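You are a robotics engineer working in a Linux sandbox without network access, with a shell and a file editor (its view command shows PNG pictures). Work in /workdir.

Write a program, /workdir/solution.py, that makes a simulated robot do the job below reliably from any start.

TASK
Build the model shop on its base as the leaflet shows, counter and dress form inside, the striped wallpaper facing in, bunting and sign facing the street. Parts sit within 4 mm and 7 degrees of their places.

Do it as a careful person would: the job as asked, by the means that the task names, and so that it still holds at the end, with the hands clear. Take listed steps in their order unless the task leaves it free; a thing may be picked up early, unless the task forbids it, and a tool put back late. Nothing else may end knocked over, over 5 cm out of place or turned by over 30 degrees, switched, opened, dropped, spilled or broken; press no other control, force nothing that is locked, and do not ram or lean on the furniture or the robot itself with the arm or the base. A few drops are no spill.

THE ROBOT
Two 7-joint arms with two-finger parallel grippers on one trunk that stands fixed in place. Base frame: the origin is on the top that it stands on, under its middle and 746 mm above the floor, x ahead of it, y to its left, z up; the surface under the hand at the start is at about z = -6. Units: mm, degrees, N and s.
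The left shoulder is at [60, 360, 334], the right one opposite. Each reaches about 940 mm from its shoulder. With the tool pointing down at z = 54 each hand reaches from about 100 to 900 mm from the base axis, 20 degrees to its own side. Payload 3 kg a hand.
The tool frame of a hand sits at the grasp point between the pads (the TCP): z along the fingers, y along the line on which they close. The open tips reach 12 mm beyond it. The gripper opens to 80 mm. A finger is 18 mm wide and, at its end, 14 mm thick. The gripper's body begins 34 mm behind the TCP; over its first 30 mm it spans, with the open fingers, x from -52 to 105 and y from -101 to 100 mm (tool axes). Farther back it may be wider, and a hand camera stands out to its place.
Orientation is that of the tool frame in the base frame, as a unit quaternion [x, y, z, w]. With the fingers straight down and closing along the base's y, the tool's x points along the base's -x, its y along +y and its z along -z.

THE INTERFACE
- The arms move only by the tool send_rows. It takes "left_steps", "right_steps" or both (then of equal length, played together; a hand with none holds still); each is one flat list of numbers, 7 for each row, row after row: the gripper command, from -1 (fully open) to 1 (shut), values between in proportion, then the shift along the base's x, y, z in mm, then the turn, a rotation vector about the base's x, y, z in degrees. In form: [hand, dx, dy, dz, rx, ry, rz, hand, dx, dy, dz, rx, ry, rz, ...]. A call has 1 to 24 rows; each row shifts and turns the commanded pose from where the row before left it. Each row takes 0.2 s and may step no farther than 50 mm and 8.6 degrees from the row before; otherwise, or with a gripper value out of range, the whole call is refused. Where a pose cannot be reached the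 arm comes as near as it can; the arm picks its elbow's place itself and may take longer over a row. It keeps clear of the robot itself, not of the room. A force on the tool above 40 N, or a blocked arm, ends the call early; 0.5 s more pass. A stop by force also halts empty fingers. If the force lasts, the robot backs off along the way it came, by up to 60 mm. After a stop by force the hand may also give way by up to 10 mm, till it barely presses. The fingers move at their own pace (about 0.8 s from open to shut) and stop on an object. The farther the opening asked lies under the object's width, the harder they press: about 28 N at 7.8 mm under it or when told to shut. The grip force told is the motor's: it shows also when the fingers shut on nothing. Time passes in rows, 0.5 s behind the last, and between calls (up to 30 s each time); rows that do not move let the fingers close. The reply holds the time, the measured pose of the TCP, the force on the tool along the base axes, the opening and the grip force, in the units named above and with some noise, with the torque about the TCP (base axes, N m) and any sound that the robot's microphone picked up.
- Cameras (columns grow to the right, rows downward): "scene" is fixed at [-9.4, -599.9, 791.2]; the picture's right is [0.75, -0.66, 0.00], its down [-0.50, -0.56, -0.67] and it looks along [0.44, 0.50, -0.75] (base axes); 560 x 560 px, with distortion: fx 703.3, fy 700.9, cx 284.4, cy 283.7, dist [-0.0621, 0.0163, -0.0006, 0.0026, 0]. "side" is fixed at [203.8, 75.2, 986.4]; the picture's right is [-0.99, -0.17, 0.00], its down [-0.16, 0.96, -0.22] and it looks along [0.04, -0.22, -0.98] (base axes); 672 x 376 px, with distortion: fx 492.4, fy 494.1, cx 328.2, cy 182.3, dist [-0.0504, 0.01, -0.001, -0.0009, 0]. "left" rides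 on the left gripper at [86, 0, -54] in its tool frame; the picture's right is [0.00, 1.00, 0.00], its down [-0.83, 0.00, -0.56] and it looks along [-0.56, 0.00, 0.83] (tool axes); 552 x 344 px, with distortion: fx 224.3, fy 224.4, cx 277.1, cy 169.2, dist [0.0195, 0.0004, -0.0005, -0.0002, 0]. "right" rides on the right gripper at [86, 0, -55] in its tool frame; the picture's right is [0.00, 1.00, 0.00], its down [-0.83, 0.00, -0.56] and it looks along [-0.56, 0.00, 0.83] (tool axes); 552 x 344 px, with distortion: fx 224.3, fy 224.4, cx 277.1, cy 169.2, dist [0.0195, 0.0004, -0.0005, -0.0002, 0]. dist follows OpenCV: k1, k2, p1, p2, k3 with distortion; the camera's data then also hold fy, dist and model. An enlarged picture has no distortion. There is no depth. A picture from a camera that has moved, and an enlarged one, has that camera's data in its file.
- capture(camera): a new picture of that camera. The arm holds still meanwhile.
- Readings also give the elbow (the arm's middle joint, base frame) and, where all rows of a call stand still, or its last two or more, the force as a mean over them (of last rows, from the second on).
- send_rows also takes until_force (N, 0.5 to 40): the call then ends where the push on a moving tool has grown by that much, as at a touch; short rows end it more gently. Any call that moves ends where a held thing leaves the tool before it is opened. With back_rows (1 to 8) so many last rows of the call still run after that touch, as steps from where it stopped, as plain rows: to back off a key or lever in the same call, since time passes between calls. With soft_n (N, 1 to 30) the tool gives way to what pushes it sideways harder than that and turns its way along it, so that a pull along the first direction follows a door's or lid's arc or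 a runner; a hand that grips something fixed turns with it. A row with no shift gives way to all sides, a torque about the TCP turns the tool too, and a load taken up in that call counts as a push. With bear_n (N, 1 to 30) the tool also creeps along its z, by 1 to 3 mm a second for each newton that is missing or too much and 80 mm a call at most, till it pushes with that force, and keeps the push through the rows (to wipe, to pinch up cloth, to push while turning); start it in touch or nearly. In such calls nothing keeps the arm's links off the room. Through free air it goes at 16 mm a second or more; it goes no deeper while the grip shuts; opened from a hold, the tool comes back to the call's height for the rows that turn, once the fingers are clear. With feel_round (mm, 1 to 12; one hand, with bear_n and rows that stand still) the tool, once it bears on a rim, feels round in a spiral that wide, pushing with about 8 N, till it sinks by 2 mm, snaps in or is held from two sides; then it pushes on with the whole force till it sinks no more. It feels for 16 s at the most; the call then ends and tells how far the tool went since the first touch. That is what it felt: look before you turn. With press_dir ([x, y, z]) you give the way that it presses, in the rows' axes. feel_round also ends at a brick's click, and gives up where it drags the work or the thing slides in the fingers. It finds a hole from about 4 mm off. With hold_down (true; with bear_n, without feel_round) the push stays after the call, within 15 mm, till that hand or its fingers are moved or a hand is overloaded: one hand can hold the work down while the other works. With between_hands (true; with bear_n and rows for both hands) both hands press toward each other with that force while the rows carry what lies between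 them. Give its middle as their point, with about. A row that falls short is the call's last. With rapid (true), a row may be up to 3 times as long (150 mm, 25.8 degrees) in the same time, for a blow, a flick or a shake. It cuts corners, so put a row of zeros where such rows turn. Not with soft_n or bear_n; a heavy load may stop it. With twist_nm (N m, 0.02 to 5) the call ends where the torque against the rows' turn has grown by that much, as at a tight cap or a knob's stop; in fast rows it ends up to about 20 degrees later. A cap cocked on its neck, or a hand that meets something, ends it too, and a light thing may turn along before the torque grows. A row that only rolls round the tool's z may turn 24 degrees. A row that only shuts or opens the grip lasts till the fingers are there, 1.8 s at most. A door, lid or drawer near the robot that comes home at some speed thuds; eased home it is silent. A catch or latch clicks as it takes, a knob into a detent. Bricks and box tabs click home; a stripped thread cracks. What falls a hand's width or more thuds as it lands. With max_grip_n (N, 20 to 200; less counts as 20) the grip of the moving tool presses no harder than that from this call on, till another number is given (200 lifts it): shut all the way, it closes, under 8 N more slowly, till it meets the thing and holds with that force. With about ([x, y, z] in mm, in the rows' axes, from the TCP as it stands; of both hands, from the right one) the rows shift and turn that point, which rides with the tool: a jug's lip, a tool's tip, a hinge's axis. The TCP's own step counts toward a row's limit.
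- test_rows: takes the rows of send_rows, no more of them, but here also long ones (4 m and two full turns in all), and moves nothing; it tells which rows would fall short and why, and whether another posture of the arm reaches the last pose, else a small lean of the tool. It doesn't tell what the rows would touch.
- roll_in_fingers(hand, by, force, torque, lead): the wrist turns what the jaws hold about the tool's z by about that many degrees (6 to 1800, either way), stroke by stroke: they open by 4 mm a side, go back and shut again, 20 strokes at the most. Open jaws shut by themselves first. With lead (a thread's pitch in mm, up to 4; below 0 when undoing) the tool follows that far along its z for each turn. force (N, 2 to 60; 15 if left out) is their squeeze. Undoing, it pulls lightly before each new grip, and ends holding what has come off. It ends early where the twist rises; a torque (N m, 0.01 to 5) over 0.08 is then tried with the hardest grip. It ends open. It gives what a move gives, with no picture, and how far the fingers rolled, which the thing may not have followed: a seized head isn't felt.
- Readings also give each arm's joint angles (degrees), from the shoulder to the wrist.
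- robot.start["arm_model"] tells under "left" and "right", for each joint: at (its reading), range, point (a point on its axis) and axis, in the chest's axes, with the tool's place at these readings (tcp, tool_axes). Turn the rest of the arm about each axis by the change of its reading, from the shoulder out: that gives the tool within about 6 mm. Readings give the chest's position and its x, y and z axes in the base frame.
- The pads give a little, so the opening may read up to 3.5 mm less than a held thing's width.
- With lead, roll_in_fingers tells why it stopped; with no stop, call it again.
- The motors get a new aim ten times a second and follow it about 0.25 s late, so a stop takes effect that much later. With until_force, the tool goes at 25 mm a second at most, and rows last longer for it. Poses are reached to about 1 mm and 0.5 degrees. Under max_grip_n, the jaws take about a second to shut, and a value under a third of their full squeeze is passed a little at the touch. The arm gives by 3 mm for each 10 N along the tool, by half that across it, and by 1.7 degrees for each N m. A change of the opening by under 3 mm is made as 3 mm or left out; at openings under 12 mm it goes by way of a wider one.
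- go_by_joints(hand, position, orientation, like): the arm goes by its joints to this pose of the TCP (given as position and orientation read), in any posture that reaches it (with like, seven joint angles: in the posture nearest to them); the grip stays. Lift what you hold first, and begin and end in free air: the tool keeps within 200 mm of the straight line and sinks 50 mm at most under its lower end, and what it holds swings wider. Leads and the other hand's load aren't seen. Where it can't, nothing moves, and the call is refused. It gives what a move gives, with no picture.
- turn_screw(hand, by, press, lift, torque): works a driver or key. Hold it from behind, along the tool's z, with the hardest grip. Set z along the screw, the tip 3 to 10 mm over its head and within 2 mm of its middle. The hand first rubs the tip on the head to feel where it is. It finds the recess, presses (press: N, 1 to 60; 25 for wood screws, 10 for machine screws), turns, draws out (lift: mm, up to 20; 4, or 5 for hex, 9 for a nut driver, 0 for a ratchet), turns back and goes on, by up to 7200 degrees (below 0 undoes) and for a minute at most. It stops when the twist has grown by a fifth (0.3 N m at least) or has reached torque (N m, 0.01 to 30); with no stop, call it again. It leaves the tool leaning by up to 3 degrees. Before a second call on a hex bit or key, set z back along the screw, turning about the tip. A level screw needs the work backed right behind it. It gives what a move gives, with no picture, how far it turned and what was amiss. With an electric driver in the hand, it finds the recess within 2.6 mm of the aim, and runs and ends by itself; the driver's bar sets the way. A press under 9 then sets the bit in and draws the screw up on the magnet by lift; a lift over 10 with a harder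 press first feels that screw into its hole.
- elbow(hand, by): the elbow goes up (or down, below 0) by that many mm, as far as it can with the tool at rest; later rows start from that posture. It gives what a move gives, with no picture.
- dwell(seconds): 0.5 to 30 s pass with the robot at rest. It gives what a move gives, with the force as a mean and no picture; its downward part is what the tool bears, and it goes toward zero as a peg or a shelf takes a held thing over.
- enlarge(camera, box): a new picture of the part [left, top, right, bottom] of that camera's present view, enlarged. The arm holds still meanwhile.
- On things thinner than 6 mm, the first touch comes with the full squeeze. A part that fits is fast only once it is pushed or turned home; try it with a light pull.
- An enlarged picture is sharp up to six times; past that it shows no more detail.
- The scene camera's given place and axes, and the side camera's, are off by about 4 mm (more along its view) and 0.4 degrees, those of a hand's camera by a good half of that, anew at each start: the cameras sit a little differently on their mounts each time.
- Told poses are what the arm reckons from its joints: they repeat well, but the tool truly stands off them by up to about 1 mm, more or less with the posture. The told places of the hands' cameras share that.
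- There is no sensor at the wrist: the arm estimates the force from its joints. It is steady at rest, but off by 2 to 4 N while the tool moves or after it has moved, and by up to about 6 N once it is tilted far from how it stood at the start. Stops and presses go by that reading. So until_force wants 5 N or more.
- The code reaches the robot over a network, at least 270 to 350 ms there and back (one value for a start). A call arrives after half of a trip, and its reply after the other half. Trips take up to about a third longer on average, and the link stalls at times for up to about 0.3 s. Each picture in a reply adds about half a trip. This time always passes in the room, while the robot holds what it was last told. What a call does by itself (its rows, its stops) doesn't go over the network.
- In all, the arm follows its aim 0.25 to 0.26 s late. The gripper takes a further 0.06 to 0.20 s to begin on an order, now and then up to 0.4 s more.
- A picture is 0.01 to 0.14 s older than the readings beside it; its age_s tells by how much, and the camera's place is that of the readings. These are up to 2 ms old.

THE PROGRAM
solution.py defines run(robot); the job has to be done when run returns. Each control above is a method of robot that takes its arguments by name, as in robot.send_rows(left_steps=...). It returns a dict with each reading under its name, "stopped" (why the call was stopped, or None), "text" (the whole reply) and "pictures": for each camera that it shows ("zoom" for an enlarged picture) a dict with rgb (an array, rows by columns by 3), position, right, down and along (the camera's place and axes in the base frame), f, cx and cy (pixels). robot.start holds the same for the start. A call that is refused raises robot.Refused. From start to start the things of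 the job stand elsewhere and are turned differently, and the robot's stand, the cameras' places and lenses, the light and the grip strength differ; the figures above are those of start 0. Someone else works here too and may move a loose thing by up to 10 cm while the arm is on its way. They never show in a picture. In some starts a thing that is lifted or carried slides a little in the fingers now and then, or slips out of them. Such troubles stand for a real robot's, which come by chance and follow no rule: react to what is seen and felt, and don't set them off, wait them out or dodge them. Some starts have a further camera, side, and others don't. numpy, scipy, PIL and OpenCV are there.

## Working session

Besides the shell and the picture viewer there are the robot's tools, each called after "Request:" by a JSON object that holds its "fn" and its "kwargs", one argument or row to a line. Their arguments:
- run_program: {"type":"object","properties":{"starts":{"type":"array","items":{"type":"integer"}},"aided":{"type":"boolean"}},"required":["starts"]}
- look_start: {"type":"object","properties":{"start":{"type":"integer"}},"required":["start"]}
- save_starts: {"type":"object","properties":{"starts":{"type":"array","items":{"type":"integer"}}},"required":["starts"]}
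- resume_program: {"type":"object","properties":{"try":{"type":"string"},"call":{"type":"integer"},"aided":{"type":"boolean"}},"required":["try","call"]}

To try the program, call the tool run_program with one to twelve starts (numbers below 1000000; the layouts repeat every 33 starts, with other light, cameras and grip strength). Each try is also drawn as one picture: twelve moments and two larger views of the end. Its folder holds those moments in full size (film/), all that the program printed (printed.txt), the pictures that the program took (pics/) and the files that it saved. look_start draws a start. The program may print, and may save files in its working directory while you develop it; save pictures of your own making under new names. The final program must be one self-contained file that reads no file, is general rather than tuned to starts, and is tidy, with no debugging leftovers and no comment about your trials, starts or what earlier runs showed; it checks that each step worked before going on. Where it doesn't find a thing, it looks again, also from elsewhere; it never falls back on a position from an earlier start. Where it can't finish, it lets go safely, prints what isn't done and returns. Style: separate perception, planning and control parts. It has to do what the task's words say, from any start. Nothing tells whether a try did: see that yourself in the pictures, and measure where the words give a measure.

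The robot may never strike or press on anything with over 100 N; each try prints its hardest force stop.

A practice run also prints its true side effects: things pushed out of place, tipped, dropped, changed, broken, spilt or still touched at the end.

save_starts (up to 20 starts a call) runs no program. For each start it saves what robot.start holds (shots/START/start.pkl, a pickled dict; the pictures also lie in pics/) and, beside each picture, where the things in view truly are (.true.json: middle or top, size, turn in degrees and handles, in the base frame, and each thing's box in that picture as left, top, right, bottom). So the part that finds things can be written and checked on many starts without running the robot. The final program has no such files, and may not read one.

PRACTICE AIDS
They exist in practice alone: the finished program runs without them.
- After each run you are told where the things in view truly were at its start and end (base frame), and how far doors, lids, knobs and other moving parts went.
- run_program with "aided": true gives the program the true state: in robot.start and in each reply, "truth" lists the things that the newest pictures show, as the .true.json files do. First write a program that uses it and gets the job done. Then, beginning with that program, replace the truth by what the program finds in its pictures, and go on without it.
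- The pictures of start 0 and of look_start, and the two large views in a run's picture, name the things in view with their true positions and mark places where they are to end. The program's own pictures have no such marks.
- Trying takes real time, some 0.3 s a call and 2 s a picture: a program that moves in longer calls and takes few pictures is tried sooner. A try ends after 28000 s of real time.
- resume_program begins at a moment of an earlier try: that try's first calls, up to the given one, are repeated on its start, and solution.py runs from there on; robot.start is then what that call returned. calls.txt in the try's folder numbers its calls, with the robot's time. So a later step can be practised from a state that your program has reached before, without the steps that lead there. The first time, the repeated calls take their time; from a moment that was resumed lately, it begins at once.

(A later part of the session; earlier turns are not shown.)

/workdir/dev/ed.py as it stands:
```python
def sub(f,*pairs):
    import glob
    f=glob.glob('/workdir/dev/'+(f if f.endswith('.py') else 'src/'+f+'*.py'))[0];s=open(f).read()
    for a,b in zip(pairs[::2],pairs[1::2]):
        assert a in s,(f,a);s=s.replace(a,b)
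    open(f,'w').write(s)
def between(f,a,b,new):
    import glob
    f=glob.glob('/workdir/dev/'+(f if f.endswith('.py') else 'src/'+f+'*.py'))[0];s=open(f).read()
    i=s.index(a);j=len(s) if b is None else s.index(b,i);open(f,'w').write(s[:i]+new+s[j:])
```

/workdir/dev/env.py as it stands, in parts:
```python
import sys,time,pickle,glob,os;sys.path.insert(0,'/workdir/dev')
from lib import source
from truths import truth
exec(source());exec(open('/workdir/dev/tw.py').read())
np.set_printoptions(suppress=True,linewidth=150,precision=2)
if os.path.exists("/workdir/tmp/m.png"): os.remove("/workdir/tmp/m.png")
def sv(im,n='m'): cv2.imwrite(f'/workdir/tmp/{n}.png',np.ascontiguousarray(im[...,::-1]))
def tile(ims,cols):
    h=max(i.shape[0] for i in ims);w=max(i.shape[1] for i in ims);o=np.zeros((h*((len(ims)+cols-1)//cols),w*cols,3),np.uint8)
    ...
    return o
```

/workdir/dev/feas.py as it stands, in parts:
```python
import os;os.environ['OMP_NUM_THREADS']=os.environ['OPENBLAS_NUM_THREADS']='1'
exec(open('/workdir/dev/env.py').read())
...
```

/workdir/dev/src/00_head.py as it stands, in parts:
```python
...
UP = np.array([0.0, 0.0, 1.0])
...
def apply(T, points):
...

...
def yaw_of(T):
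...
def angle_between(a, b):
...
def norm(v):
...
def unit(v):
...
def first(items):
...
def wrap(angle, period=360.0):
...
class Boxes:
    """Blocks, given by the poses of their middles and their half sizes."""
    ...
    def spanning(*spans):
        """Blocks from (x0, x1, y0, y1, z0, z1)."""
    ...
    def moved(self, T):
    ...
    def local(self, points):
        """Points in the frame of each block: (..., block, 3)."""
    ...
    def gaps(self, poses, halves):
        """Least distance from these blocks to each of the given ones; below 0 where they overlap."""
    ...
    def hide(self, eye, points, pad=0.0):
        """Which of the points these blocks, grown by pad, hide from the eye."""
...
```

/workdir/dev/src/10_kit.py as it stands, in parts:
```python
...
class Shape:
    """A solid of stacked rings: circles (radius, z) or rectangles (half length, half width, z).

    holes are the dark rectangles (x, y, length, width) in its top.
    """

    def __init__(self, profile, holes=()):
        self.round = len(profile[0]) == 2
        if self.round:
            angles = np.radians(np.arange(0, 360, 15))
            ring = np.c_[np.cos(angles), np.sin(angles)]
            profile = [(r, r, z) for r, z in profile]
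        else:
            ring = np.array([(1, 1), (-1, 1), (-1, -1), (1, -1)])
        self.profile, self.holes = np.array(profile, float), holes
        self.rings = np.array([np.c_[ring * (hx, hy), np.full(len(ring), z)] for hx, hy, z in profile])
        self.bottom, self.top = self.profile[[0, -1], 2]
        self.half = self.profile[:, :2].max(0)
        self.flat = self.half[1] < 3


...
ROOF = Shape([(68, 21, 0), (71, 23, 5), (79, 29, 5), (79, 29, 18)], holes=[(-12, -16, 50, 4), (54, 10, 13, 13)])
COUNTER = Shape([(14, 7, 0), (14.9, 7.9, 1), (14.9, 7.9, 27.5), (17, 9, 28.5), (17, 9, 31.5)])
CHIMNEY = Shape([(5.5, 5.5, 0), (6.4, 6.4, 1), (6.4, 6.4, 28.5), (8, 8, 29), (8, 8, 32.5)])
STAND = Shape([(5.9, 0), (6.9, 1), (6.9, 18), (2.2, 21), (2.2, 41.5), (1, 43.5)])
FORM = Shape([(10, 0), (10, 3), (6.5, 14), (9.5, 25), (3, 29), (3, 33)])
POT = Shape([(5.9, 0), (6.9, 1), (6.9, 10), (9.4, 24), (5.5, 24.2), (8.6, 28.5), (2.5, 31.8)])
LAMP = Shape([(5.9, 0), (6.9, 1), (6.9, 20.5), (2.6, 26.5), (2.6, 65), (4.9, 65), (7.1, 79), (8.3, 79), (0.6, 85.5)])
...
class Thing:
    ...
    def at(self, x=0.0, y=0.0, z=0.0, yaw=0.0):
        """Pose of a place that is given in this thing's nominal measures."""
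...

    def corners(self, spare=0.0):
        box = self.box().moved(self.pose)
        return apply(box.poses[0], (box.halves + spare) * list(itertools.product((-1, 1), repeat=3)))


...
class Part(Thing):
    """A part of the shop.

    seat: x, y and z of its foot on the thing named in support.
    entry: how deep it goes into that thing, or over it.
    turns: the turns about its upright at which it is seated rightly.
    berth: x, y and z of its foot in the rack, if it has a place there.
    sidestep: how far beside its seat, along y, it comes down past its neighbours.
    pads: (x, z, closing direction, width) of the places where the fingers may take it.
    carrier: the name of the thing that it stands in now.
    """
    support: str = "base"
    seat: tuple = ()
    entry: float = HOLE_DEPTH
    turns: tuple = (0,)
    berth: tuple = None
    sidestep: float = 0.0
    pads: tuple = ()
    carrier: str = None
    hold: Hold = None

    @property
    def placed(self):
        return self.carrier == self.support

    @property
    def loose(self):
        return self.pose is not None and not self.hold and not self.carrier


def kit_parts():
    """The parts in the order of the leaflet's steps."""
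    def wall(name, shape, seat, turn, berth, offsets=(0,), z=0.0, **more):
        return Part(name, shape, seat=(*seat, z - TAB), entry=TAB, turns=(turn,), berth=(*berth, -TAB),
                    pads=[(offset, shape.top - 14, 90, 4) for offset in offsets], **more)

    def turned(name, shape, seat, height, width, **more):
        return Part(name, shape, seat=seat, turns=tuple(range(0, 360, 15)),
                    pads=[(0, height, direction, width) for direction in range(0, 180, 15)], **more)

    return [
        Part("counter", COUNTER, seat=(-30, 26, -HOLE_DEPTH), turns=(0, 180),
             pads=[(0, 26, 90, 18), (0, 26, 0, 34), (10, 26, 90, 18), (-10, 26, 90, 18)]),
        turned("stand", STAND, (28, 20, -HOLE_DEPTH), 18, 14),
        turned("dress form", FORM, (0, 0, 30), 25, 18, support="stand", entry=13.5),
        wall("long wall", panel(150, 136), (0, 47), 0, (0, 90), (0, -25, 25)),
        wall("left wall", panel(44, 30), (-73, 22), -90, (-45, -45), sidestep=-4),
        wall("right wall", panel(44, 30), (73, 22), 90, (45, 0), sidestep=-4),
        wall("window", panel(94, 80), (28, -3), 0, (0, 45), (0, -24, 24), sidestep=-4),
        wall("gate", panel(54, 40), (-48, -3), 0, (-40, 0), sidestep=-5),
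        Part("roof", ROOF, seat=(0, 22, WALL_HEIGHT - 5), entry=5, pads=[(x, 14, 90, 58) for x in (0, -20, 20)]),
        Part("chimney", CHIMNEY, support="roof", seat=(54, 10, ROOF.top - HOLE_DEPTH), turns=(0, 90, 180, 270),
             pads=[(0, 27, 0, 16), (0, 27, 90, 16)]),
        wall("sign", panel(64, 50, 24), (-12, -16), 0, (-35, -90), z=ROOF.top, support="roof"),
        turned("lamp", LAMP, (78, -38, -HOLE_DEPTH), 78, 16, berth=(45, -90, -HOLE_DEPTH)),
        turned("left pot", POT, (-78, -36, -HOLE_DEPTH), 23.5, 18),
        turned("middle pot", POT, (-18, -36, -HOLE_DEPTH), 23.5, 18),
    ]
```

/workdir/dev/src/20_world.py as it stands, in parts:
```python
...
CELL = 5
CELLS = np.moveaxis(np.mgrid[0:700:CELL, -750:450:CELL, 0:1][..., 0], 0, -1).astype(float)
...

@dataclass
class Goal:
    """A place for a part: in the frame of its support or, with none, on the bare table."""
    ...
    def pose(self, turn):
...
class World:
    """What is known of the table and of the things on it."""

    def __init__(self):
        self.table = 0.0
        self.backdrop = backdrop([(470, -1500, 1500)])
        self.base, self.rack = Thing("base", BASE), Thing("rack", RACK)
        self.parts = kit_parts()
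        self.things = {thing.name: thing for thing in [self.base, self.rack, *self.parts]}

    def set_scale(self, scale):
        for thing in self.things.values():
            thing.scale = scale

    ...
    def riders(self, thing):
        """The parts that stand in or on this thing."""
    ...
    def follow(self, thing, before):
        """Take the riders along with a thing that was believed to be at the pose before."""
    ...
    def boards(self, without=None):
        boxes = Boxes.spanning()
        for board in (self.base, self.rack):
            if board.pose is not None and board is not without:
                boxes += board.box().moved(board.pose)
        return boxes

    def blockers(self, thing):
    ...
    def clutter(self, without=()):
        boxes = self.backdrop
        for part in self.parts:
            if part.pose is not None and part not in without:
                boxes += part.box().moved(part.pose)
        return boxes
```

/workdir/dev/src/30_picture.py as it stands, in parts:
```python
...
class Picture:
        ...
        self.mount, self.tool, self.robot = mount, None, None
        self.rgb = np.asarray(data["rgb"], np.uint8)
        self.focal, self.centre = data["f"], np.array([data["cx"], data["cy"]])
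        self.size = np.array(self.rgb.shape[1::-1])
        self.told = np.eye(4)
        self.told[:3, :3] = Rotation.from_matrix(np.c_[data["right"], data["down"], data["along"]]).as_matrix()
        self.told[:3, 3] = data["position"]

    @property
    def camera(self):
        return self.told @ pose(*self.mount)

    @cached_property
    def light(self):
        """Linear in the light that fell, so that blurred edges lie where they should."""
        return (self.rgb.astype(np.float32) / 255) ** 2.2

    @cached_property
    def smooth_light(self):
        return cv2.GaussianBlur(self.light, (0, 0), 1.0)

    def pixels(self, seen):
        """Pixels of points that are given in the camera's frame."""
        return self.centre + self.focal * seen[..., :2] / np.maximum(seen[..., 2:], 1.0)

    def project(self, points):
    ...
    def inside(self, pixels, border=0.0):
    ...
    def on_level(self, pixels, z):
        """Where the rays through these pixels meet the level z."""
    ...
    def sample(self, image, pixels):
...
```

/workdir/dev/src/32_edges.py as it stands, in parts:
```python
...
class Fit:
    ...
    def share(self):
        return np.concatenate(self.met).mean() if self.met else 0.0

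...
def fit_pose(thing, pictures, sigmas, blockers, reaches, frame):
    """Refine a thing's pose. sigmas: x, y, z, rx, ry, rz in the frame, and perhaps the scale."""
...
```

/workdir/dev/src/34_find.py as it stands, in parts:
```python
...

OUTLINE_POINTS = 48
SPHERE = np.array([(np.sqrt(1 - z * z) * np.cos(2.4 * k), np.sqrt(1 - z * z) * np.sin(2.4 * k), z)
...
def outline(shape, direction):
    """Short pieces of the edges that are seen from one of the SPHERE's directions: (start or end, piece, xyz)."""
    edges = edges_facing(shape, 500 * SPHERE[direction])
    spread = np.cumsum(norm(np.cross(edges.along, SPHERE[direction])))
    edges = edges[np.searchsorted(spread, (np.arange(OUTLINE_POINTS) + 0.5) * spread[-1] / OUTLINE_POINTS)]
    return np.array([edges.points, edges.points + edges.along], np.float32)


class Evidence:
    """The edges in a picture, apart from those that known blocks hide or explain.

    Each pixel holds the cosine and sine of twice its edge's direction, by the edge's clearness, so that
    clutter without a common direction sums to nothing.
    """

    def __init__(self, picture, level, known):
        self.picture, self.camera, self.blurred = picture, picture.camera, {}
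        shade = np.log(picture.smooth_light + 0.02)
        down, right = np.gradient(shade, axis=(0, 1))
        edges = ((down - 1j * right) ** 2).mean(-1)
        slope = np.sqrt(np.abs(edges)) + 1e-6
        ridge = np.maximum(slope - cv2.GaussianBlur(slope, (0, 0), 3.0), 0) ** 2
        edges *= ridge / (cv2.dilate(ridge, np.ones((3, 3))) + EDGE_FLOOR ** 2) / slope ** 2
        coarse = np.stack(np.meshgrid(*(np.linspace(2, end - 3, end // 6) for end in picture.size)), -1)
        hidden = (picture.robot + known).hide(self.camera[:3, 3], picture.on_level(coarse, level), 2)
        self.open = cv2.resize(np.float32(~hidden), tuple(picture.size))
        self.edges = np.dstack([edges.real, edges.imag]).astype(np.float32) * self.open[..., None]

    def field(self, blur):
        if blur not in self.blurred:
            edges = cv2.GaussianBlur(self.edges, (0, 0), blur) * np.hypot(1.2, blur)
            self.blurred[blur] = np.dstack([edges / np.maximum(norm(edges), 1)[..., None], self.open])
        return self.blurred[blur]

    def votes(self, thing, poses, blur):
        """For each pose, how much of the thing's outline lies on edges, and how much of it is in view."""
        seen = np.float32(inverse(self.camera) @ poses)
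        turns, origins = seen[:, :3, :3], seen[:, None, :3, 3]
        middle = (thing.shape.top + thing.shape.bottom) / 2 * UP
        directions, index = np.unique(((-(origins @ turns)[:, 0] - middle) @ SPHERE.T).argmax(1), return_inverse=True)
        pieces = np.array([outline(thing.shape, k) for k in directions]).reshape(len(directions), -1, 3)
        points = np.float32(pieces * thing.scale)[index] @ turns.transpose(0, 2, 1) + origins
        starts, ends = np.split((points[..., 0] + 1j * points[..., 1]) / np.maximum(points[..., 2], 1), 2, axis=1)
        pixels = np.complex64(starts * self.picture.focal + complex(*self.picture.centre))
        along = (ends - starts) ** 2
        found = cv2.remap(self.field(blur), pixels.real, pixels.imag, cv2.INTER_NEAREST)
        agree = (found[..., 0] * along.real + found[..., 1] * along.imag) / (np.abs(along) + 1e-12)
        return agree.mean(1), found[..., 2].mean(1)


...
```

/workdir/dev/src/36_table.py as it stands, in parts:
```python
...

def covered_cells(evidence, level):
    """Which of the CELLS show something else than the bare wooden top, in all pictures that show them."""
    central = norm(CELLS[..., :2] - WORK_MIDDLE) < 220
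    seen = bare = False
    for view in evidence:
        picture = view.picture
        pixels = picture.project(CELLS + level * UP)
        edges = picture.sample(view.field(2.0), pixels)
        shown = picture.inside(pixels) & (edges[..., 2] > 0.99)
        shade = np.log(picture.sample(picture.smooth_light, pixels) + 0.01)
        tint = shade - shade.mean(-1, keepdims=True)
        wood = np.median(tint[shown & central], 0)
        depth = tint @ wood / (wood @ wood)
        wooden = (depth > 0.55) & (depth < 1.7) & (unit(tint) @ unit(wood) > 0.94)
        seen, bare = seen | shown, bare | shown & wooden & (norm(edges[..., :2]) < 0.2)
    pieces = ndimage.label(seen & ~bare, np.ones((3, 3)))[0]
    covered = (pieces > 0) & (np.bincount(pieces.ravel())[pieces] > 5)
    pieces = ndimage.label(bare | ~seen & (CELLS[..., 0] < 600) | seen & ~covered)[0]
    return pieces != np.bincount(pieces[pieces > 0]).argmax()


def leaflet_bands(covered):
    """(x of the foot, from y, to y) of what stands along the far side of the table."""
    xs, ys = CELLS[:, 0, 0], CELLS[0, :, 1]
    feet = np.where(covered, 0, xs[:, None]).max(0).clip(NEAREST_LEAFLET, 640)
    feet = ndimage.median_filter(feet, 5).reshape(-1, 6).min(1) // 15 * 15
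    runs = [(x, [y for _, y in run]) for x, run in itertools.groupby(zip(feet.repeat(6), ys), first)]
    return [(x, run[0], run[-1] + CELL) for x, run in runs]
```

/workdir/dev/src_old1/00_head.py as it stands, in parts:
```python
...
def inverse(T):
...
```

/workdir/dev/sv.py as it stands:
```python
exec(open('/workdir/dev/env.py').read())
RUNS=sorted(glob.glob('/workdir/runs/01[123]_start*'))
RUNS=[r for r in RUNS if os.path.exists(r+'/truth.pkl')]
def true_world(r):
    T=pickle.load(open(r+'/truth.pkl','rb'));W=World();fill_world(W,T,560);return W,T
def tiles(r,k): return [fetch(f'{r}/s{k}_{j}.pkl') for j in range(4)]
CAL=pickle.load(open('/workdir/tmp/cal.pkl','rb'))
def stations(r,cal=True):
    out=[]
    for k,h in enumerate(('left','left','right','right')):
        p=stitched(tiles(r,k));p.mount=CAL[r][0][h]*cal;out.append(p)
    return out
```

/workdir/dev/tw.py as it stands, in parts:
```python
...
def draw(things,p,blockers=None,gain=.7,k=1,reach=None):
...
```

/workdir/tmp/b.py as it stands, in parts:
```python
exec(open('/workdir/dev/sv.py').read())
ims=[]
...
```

View /workdir/tmp/m.png

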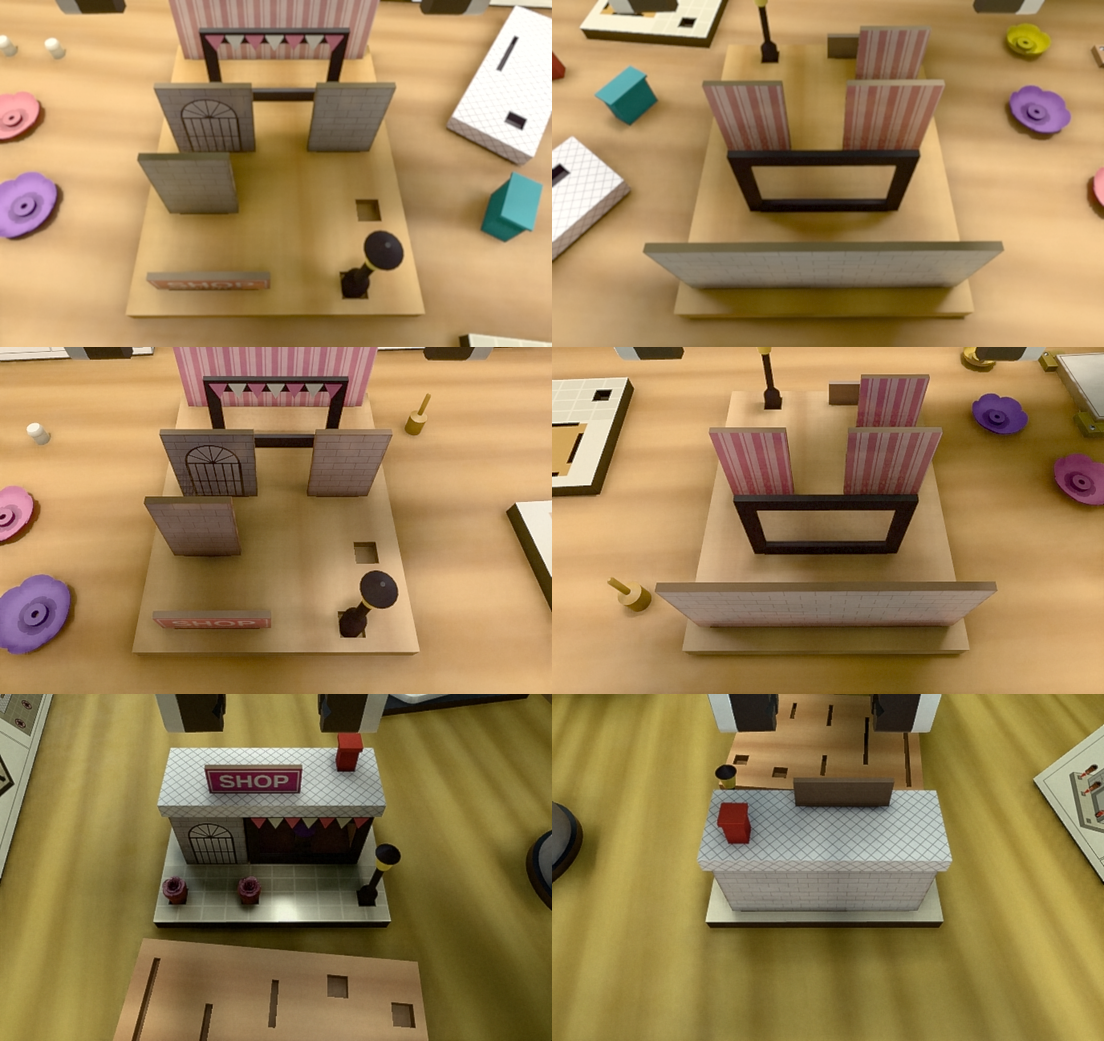

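```bash
cd /workdir && python3 - <<'E'
import sys;sys.path.insert(0,'dev')
from ed import *
sub('10','''    holes are the dark rectangles (x, y, length, width) in its top.
    """

    def __init__(self, profile, holes=()):''','''    holes are the dark rectangles (x, y, length, width) in its top; hue is that of its paint, in degrees.
    """

    def __init__(self, profile, holes=(), hue=None):''',
'self.profile, self.holes = np.array(profile, float), holes','self.profile, self.holes, self.hue = np.array(profile, float), holes, hue',
'(17, 9, 31.5)])','(17, 9, 31.5)], hue=172)','(8, 8, 32.5)])','(8, 8, 32.5)], hue=10)','(1, 43.5)])','(1, 43.5)], hue=35)','(3, 33)])','(3, 33)], hue=290)','(2.5, 31.8)])','(2.5, 31.8)], hue=8)',
'''    def corners(self, spare=0.0):''','''    @property
    def middle(self):
        return apply(self.pose, self.box().poses[0, :3, 3])

    @property
    def tilt(self):
        return angle_between(self.pose[:3, 2], UP)

    def corners(self, spare=0.0):''',
'''    carrier: the name of''','''    printed: the side, along y, on which a panel bears its stripes, bunting or letters.
    carrier: the name of''','''    pads: tuple = ()
''','''    pads: tuple = ()
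    printed: int = 0
''',
'def wall(name, shape, seat, turn, berth, offsets=(0,), z=0.0, **more):','def wall(name, shape, seat, turn, berth, offsets=(0,), z=0.0, **more):',
'(0, 90), (0, -25, 25)),','(0, 90), (0, -25, 25), printed=-1),','(-45, -45), sidestep=-4)','(-45, -45), sidestep=-4, printed=1)','(45, 0), sidestep=-4)','(45, 0), sidestep=-4, printed=1)',
'(0, -24, 24), sidestep=-4)','(0, -24, 24), sidestep=-4, printed=-1)','sidestep=-5)','sidestep=-5, printed=1)','z=ROOF.top, support="roof")','z=ROOF.top, support="roof", printed=-1)')
sub('20','''        self.base, self.rack = Thing''','''        self.strays, self.room = Boxes.spanning(), np.full(CELLS.shape[:2], np.inf)
        self.base, self.rack = Thing''',
'''    """What is known of the table and of the things on it."""
''','''    """What is known of the table and of the things on it.

    strays: blocks for low things that are not of the kit; room: the bare table round each of the CELLS.
    """
''',
'''        boxes = self.backdrop
        for part in self.parts:
            if part.pose is not None and part not in without:
                boxes += part.box().moved(part.pose)
        return boxes
''','''        return self.backdrop + self.strays + blocks(part for part in self.parts if part not in without)

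    def others(self, thing=None):
        """Blocks for all that is known of the kit, but for this thing and its riders."""
        own = [thing, *self.riders(thing)] if thing else []
        return blocks(other for other in self.things.values() if other not in own)

    def ground(self, points, thing):
        """The height of the table, or of a board, under points of a thing."""
        tops = blocks(board for board in self.things.values()
                      if board.shape.holes and board is not thing and isinstance(thing, Part))
        over = (np.abs(tops.local(points)[..., :2]) < tops.halves[:, :2]).all(-1)
        return np.where(over, tops.poses[:, 2, 3] + tops.halves[:, 2], self.table).max(-1, initial=self.table)

    def room_at(self, points):
        cells = (np.asarray(points)[..., :2] - CELLS[0, 0, :2]) / CELL
        return ndimage.map_coordinates(self.room, np.moveaxis(cells, -1, 0), order=0)
''',
'''        boxes = Boxes.spanning()
        for board in (self.base, self.rack):
            if board.pose is not None and board is not without:
                boxes += board.box().moved(board.pose)
        return boxes
''','''        return blocks(board for board in (self.base, self.rack) if board is not without)
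''',
'''@dataclass
class Goal''','''def blocks(things):
    """Blocks for those of the things whose poses are known."""
    return sum((thing.box().moved(thing.pose) for thing in things if thing.pose is not None), Boxes.spanning())


@dataclass
class Goal''')
between('34','class Evidence',None,'''class Evidence:
    """The edges in a picture of a level, apart from those that known blocks hide or explain.

    Each pixel holds the cosine and sine of twice its edge's direction, by the edge's clearness, so that
    clutter without a common direction sums to nothing.
    """

    def __init__(self, picture, level, known):
        self.picture, self.camera, self.blurred = picture, picture.camera, {}
        self.density = picture.focal / norm(picture.on_level(picture.size / 2, level) - self.camera[:3, 3])
        down, right = np.gradient(np.log(picture.smooth_light + 0.02), axis=(0, 1))
        edges = ((down - 1j * right) ** 2).mean(-1)
        slope = np.sqrt(np.abs(edges)) + 1e-6
        ridge = np.maximum(slope - cv2.GaussianBlur(slope, (0, 0), 3.0), 0) ** 2
        edges *= ridge / (cv2.dilate(ridge, np.ones((3, 3))) + FAINT_EDGE ** 2) / slope ** 2
        coarse = np.stack(np.meshgrid(*(np.linspace(2, end - 3, end // 6) for end in picture.size)), -1)
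        hidden = (picture.robot + known).hide(self.camera[:3, 3], picture.on_level(coarse, level), 2)
        self.open = cv2.resize(np.float32(~hidden), tuple(picture.size))
        self.edges = np.dstack([edges.real, edges.imag]).astype(np.float32) * self.open[..., None]

    def field(self, blur):
        """The edges, spread by that many mm, and as a third channel whether the view is open."""
        if blur not in self.blurred:
            spread = max(blur * self.density, 1.0)
            edges = cv2.GaussianBlur(self.edges, (0, 0), spread) * np.hypot(1.2, spread)
            self.blurred[blur] = np.dstack([edges / np.maximum(norm(edges), 1)[..., None], self.open])
        return self.blurred[blur]

    def votes(self, thing, poses, blur):
        """For each pose, how much of the thing's outline lies on edges, and how much of it is in view."""
        seen = np.float32(inverse(self.camera) @ poses)
        turns, origins = seen[:, :3, :3], seen[:, None, :3, 3]
        eyes = -(origins @ turns)[:, 0] - thing.box().poses[0, :3, 3]
        directions, index = np.unique((np.float32(eyes) @ SPHERE.T).argmax(1), return_inverse=True)
        pieces = np.array([outline(thing.shape, k) for k in directions])
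        points = np.float32(pieces * thing.scale)[index] @ turns.transpose(0, 2, 1) + origins
        starts, ends = np.split((points[..., 0] + 1j * points[..., 1]) / np.maximum(points[..., 2], 1), 2, axis=1)
        pixels = np.complex64(starts * self.picture.focal + complex(*self.picture.centre))
        along = (ends - starts) ** 2
        found = cv2.remap(self.field(blur), pixels.real, pixels.imag, cv2.INTER_NEAREST)
        agree = (found[..., 0] * along.real + found[..., 1] * along.imag) / (np.abs(along) + 1e-12)
        return agree.mean(1), found[..., 2].mean(1)

    def colours(self, points):
        """The sum of the colours at each row of points, as far as they are in view."""
        pixels = self.picture.project(points)
        shown = self.picture.inside(pixels) * self.picture.sample(self.open, pixels)
        return (self.picture.sample(self.picture.rgb, pixels) * shown[..., None]).sum(1)


@cache
def stances(shape):
    """The turns at which a shape can rest on a level; upright first."""
    points = shape.rings.reshape(-1, 3) - (shape.top + shape.bottom) / 2 * UP
    found = [np.eye(4)]
    for axis in np.eye(3)[:1 if shape.round else 2]:
        tilts = [pose(0, 0, 0, *axis * angle) for angle in range(190 if shape.round else 360)]
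        heights = np.array([-apply(tilt, points)[:, 2].min() for tilt in tilts])
        found += [tilts[k] for k in range(8, len(tilts) - 8) if heights[k] <= heights[k - 8:k + 9].min()]
    return np.array(found)


def settled(shape, T):
    """The pose with its tilt taken to the nearest stance; a round shape is spun so that its x is level."""
    if shape.round:
        T = T @ pose(rz=np.degrees(np.arctan2(-T[2, 0], T[2, 1])))
    down = T[:3, :3] @ max(stances(shape)[:, 2, :3], key=lambda up: up @ T[2, :3])
    middle = pose(*apply(T, (shape.top + shape.bottom) / 2 * UP))
    return middle @ pose(0, 0, 0, *unit(np.cross(down, UP)) * angle_between(down, UP)) @ inverse(middle) @ T


def print_contrast(part, picture, blockers):
    """The side of a panel that a picture shows, and how strongly pink and pale take turns along it; None if unseen."""
    eye = picture.camera[:3, 3]
    facing = unit(eye - part.middle) @ part.pose[:3, 1]
    along = np.arange(6 - part.shape.half[0], part.shape.half[0] - 6, 0.5)
    points = apply(part.pose, part.scale * np.array([[(x, 2 * np.sign(facing), part.shape.top - z) for x in along]
                                                     for z in (9, 10, 11, 12)]))
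    pixels = picture.project(points)
    shown = (picture.inside(pixels) & ~(picture.robot + blockers).hide(eye, points, 1)).all(0)
    if abs(facing) < 0.35 or shown.mean() < 0.4:
        return None
    light = picture.sample(picture.smooth_light, pixels).mean(0)[shown] + 0.005
    redness = np.log(light[:, 0] / light[:, 1])
    return np.sign(facing), np.median(np.abs(redness - ndimage.gaussian_filter1d(redness, 12)))


class Finder:
    """Finds things in a set of pictures."""

    def __init__(self, world, pictures):
        self.world, self.pictures, self.random = world, pictures, np.random.default_rng(0)

    def strewn(self, thing, turns, area, count):
        """Poses of a thing at rest in an area (two opposite corners), each at one of the turns and any heading."""
        poses = turns[self.random.integers(len(turns), size=count)]
        poses[:, :3, :3] = (Rotation.from_rotvec(self.random.uniform(0, 2 * np.pi, (count, 1)) * UP).as_matrix()
                            @ poses[:, :3, :3])
        middles = np.c_[self.random.uniform(*area, (count, 2)), np.zeros(count)]
        poses[:, :3, 3] = middles - poses[:, :3, :3] @ thing.box().poses[0, :3, 3]
        lowest = (np.float32(poses[:, 2, :3]) @ np.float32(thing.shape.rings.reshape(-1, 3).T)).min(1) * thing.scale
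        poses[:, 2, 3] = self.world.ground(middles + self.random.normal(0, 0.2, (count, 3)) * -lowest[:, None], thing) - lowest
        return poses

    def likeness(self, thing, poses, evidence, blur):
        """How well the pictures bear out each pose of a thing, with the largest of its riders."""
        group = [thing] + sorted(self.world.riders(thing), key=lambda part: -part.shape.half[0])[:3]
        votes = np.zeros((2, len(poses)))
        for member in group:
            own = poses if member is thing else poses @ (inverse(thing.pose) @ member.pose)
            for view in evidence:
                near = np.flatnonzero(view.picture.inside(view.picture.project(own[:, :3, 3]), -200))
                for start in range(0, len(near), 4000):
                    chunk = near[start:start + 4000]
                    votes[:, chunk] += view.votes(member, own[chunk], blur)
        return votes[0] / (votes[1] + 0.3 * len(group))

    def possible(self, thing, poses, evidence):
        """Which poses keep out of the other things, and show the thing's hue."""
        box = thing.box()
        fits = self.world.others(thing).gaps(poses @ box.poses, np.repeat(box.halves, len(poses), 0)) > -8
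        if thing.shape.hue is not None:
            heights = np.linspace(0.15, 0.85, 6)[:, None] * thing.shape.top * thing.scale
            colours = sum(view.colours(poses[:, None, :3, 3] + heights * poses[:, None, :3, 2]) for view in evidence)
            hue, saturation, _ = cv2.cvtColor(np.float32([colours]), cv2.COLOR_RGB2HSV)[0].T
            fits &= (np.abs(wrap(hue - thing.shape.hue)) < 40) & (saturation > 0.25)
        return fits

    def climb(self, thing, poses, evidence, blur, freedom):
        """The likeliest poses near the given ones that differ from each other, with their likeness; the best first."""
        middle, size = thing.box().poses[0], norm(thing.box().halves[0])
        poses = poses[np.argsort(-self.likeness(thing, poses, evidence, blur))[:10000]]
        poses = poses[self.possible(thing, poses, evidence)]
        if not len(poses):
            return []
        for count, blur in zip((1500, 600, 300, 200, 150, 150), np.geomspace(blur, 1, 3).repeat(2)):
            trials = np.repeat([poses[:count] @ middle], 10, 0)
            nudges = self.random.normal(0, 0.7 * blur, (9, trials.shape[1], 6)) * freedom
            turns = Rotation.from_rotvec(nudges[..., 3:].reshape(-1, 3) / size).as_matrix()
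            trials[1:, :, :3, :3] = turns.reshape(9, -1, 3, 3) @ trials[1:, :, :3, :3]
            trials[1:, :, :3, 3] += nudges[..., :3]
            trials = trials @ inverse(middle)
            scores = self.likeness(thing, trials.reshape(-1, 4, 4), evidence, blur).reshape(10, -1)
            order = np.argsort(-scores.max(0))
            poses, scores = trials[scores.argmax(0)[order], order], scores.max(0)[order]
        marks = np.c_[poses[:, :3, 3], size * poses[:, :3, 2], size * poses[:, :3, 0] * bool(thing.shape.holes)]
        distinct = []
        for k in np.flatnonzero(self.possible(thing, poses, evidence)):
            if all(norm(marks[k] - marks[other]) > 10 for other in distinct):
                distinct.append(k)
        return list(zip(scores[distinct], poses[distinct]))

    def fitted(self, thing, T, freedom):
        """(share of its edges that are met, pose) of a thing that is fitted from the pose T."""
        twin = replace(thing, pose=T)
        sigmas = np.array([3, 3, 3, 6, 6, 6]) * freedom
        fit = fit_pose(twin, self.pictures, sigmas, self.world.others(thing).moved(pose(z=-1)), (3, 2, 1.2, 0.7), pose(*twin.middle))
        return fit.share, twin.pose

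    def sightings(self, thing, area, turns, freedom=ON_LEVEL, count=200000):
        """(merit, pose) of where a thing may be in an area; the best first."""
        world, blur = self.world, np.clip(norm(thing.box().halves[0]) / 14, 2, 6)
        known = blocks(part for part in world.parts
                       if part is not thing and not part.shape.holes and part not in world.riders(thing))
        evidence = [Evidence(picture, world.table, known) for picture in self.pictures]
        found = []
        for likeness, T in self.climb(thing, self.strewn(thing, turns, area, count), evidence, blur, freedom)[:5]:
            share, T = self.fitted(thing, T, freedom)
            found.append((share + likeness / 2, T))
        return sorted(found, key=first, reverse=True)

''')
sub('34','OUTLINE_POINTS = 48','''FAINT_EDGE = 0.02
OUTLINE_POINTS = 48
ON_LEVEL, ANY_WAY = np.array([1, 1, 0, 0, 0, 1]), np.ones(6)
UPRIGHT = np.eye(4)[None]''',
'''(start or end, piece, xyz)."""''','''their starts, then their ends."""''',
'np.array([edges.points, edges.points + edges.along], np.float32)','np.float32(np.r_[edges.points, edges.points + edges.along])')
sub('32','return np.concatenate(self.met).mean() if self.met else 0.0','return sum(map(sum, self.met)) / (sum(map(len, self.met)) + 15)')
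between('36','    pieces = ndimage.label(seen & ~bare','def leaflet_bands','''    nearest = ndimage.distance_transform_edt(~seen, return_distances=False, return_indices=True)
    covered = ndimage.grey_opening(np.uint8(seen & ~bare), 2)[tuple(nearest)]
    pieces = ndimage.label(1 - ndimage.grey_closing(covered, 3))[0]
    return pieces != np.bincount(pieces[pieces > 0]).argmax()


def stray_blocks(covered, level):
    """Blocks for the things that stand by themselves on the bare top."""
    islands = [CELLS[island] for island in ndimage.find_objects(ndimage.label(covered)[0])]
    return Boxes.spanning(*[(*cells[[0, -1], 0, 0], *cells[0, [0, -1], 1], level, level + STRAY_HEIGHT)
                            for cells in islands if 2 < min(cells.shape[:2]) and max(cells.shape[:2]) < 20])


''')
sub('36','def covered_cells(evidence, level):','STRAY_HEIGHT = 18.0\n\n\ndef covered_cells(evidence, level):')
E
cat > tmp/a.py <<'E'
import os;os.environ['OMP_NUM_THREADS']=os.environ['OPENBLAS_NUM_THREADS']='1'
exec(open('/workdir/dev/sv.py').read())
cv2.setNumThreads(1)
TABLE=((20,-660),(620,320))
for r in RUNS[int(sys.argv[1])::2]:
    V,T=true_world(r);P=stations(r,False);line=r[-2:];W=World();W.table=-6;t0=time.time()
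    def rep(t,res):
        global t0
        trs=[x.pose for x in V.things.values() if x.shape is t.shape]
        good=lambda q:any(norm((q-tr)[:2,3])<8 and (t.shape.round or abs(wrap(yaw_of(q)-yaw_of(tr),360/len(getattr(t,'turns',[0]))))<8) for tr in trs)
        a=max([x[0] for x in res if good(x[1])],default=0);b=max([x[0] for x in res if not good(x[1])],default=0)
        s=f' {t.name[:5]} {a:.2f}/{b:.2f}{"!" if a<=b else ""} {time.time()-t0:.0f}s';t0=time.time();return s.replace('0.','.')
    res=[]
    for s in (.95,1,1.05):
        W.set_scale(s);res+=Finder(W,P[1:2]).sightings(W.base,TABLE,UPRIGHT,count=100000)
    line+=rep(W.base,res);W.base.pose=CAL[r][1];W.set_scale(CAL[r][2]);W.table=W.base.at(z=-14)[2,3]
    F=Finder(W,stations(r))
    W.rack.pose=np.eye(4)
    for p in W.parts:
        if p.berth: p.pose=W.rack.at(*p.berth);p.carrier='rack'
    res=F.sightings(W.rack,TABLE,UPRIGHT);line+=rep(W.rack,res);W.rack.pose=res[0][1];W.follow(W.rack,np.eye(4))
    for n in ('roof','counter','dress form','chimney','left pot','middle pot','stand'):
        t=W.things[n];res=F.sightings(t,TABLE,UPRIGHT);line+=rep(t,res);t.pose=res[0][1] if res else None
    print(line,flush=True)
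E
(python3 tmp/a.py 0 > tmp/o0 2>&1 & python3 tmp/a.py 1 > tmp/o1 2>&1; wait); cat tmp/o0 tmp/o1
```

```text
t1 base 1.04/.58 2s rack .71/.50 10s roof 1.03/.69 4s count 1.07/.49 3s dress 1.05/.54 3s chimn .95/.43 3s left  1.00/.36 3s middl .99/.51 4s stand .76/.42 3s
34 base 1.09/.41 2s rack .60/.38 11s roof .93/.63 3s count .98/.45 3s dress .93/.48 3s chimn .85/.46 3s left  .96/.46 3s middl .91/.50 3s stand .68/.38 3s
37 base .64/.31 2s rack .61/.44 10s roof .90/.62 3s count .93/.49 3s dress .77/.44 3s chimn 1.01/.45 3s left  .83/.58 3s middl .82/.58 3s stand .72/.46 3s
40 base .79/.43 2s rack .59/.38 9s roof 1.11/.70 3s count .98/.50 2s dress .93/.36 2s chimn .88/.42 3s left  .92/.51 3s middl .83/.50 3s stand .74/.48 3s
43 base .97/.45 2s rack .60/.42 10s roof .87/.59 3s count 1.08/.49 3s dress .75/.47 3s chimn 1.00/.55 3s left  .88/.62 3s middl .89/.59 3s stand .00/.51! 3s
52 base 1.16/.41 2s rack .54/.36 10s roof .93/.57 3s count .86/.43 3s dress .76/.46 3s chimn .87/.42 3s left  .76/.46 3s middl .73/.45 3s stand .65/.51 3s
59 base .88/.36 2s rack .64/.45 10s roof 1.03/.64 3s count .98/.46 2s dress 1.00/.34 3s chimn 1.06/.56 3s left  .93/.57 3s middl .81/.56 3s stand .80/.60 2s
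63 base .84/.34 1s rack .58/.49 9s roof 1.06/.68 3s count .89/.39 3s dress .94/.40 3s chimn .84/.54 3s left  .75/.52 3s middl .77/.52 3s stand .65/.32 3s
t5 base 1.03/.47 2s rack .63/.37 10s roof 1.05/.59 4s count .91/.51 3s dress .91/.38 3s chimn .80/.55 3s left  .78/.56 3s middl .74/.57 3s stand .75/.47 3s
36 base .78/.41 2s rack .63/.39 10s roof 1.03/.62 3s count 1.00/.47 3s dress 1.07/.34 3s chimn .93/.40 3s left  .96/.56 3s middl .82/.42 3s stand .70/.48 3s
39 base 1.11/.55 2s rack .73/.52 10s roof 1.00/.68 3s count 1.03/.48 3s dress 1.00/.42 3s chimn 1.04/.46 3s left  .89/.52 3s middl .85/.52 3s stand .82/.59 3s
42 base .93/.47 2s rack .66/.47 9s roof .74/.54 3s count 1.08/.49 2s dress .96/.38 2s chimn .99/.47 3s left  .90/.48 3s middl .89/.50 3s stand .69/.53 3s
49 base 1.13/.38 2s rack .52/.39 10s roof .54/.44 3s count .84/.57 3s dress .72/.40 3s chimn .80/.47 3s left  .73/.46 3s middl .65/.36 3s stand .00/.50! 3s
55 base 1.16/.56 2s rack .64/.49 11s roof .77/.51 3s count .99/.42 3s dress .99/.43 3s chimn .99/.68 3s left  .95/.57 3s middl .80/.57 3s stand .77/.52 3s
61 base .90/.46 2s rack .59/.38 10s roof 1.15/.69 3s count 1.04/.55 3s dress 1.05/.52 3s chimn .93/.56 3s left  .97/.51 3s middl .95/.50 3s stand .85/.57 3s
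64 base 1.17/.55 1s rack .62/.40 9s roof 1.06/.66 3s count 1.00/.53 3s dress 1.07/.34 3s chimn .97/.63 3s left  .94/.51 3s middl .93/.53 3s stand .74/.51 3s
```

```bash
cd /workdir && cat > tmp/b.py <<'E'
exec(open('/workdir/dev/sv.py').read())
ims=[]
for r,n in ((RUNS[8],'stand'),(RUNS[9],'stand'),(RUNS[9],'roof'),(RUNS[14],'rack')):
    W,T=true_world(r);P=stations(r);t=W.things[n];print(t.pose[:3,3]);F=Finder(W,P)
    E=[Evidence(p,W.table,Boxes.spanning()) for p in P];s,Q=F.fitted(t,t.pose,ON_LEVEL)
    print([np.round(e.votes(t,Q[None],b),2).ravel().tolist() for e in E for b in (2,)],s,F.possible(t,Q[None],E));t.pose=Q
    for p in P:
        im=draw([t],p,W.others(t).moved(pose(z=-1)))[::-1,::-1] if n!='stand' else p.rgb;k=90 if n=='stand' else 280
        ims.append(cv2.resize(cv2.getRectSubPix(np.ascontiguousarray(im),(k,k),tuple(map(float,p.project(t.middle)))),(280,280))[::-1,::-1])
sv(tile(ims,4))
E
python3 tmp/b.py
```

```text
[330.  13.  -6.]
[[0.14, 1.0], [0.13, 1.0], [0.2, 1.0], [0.0, 0.0]] 0.5895709848588196 [ True]
[526. -63.  -5.]
[[0.08, 1.0], [0.11, 1.0], [0.05, 0.39], [0.0, 0.0]] 0.38225222962202904 [ True]
[ 511. -273.   -5.]
[[0.04, 0.15], [0.35, 0.9], [0.51, 1.0], [0.52, 0.96]] 0.5338820517694304 [ True]
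[430.65 126.24   8.22]
[[0.28, 0.98], [0.17, 0.71], [0.26, 0.85], [0.0, 0.0]] 0.4597885121370073 [ True]
```

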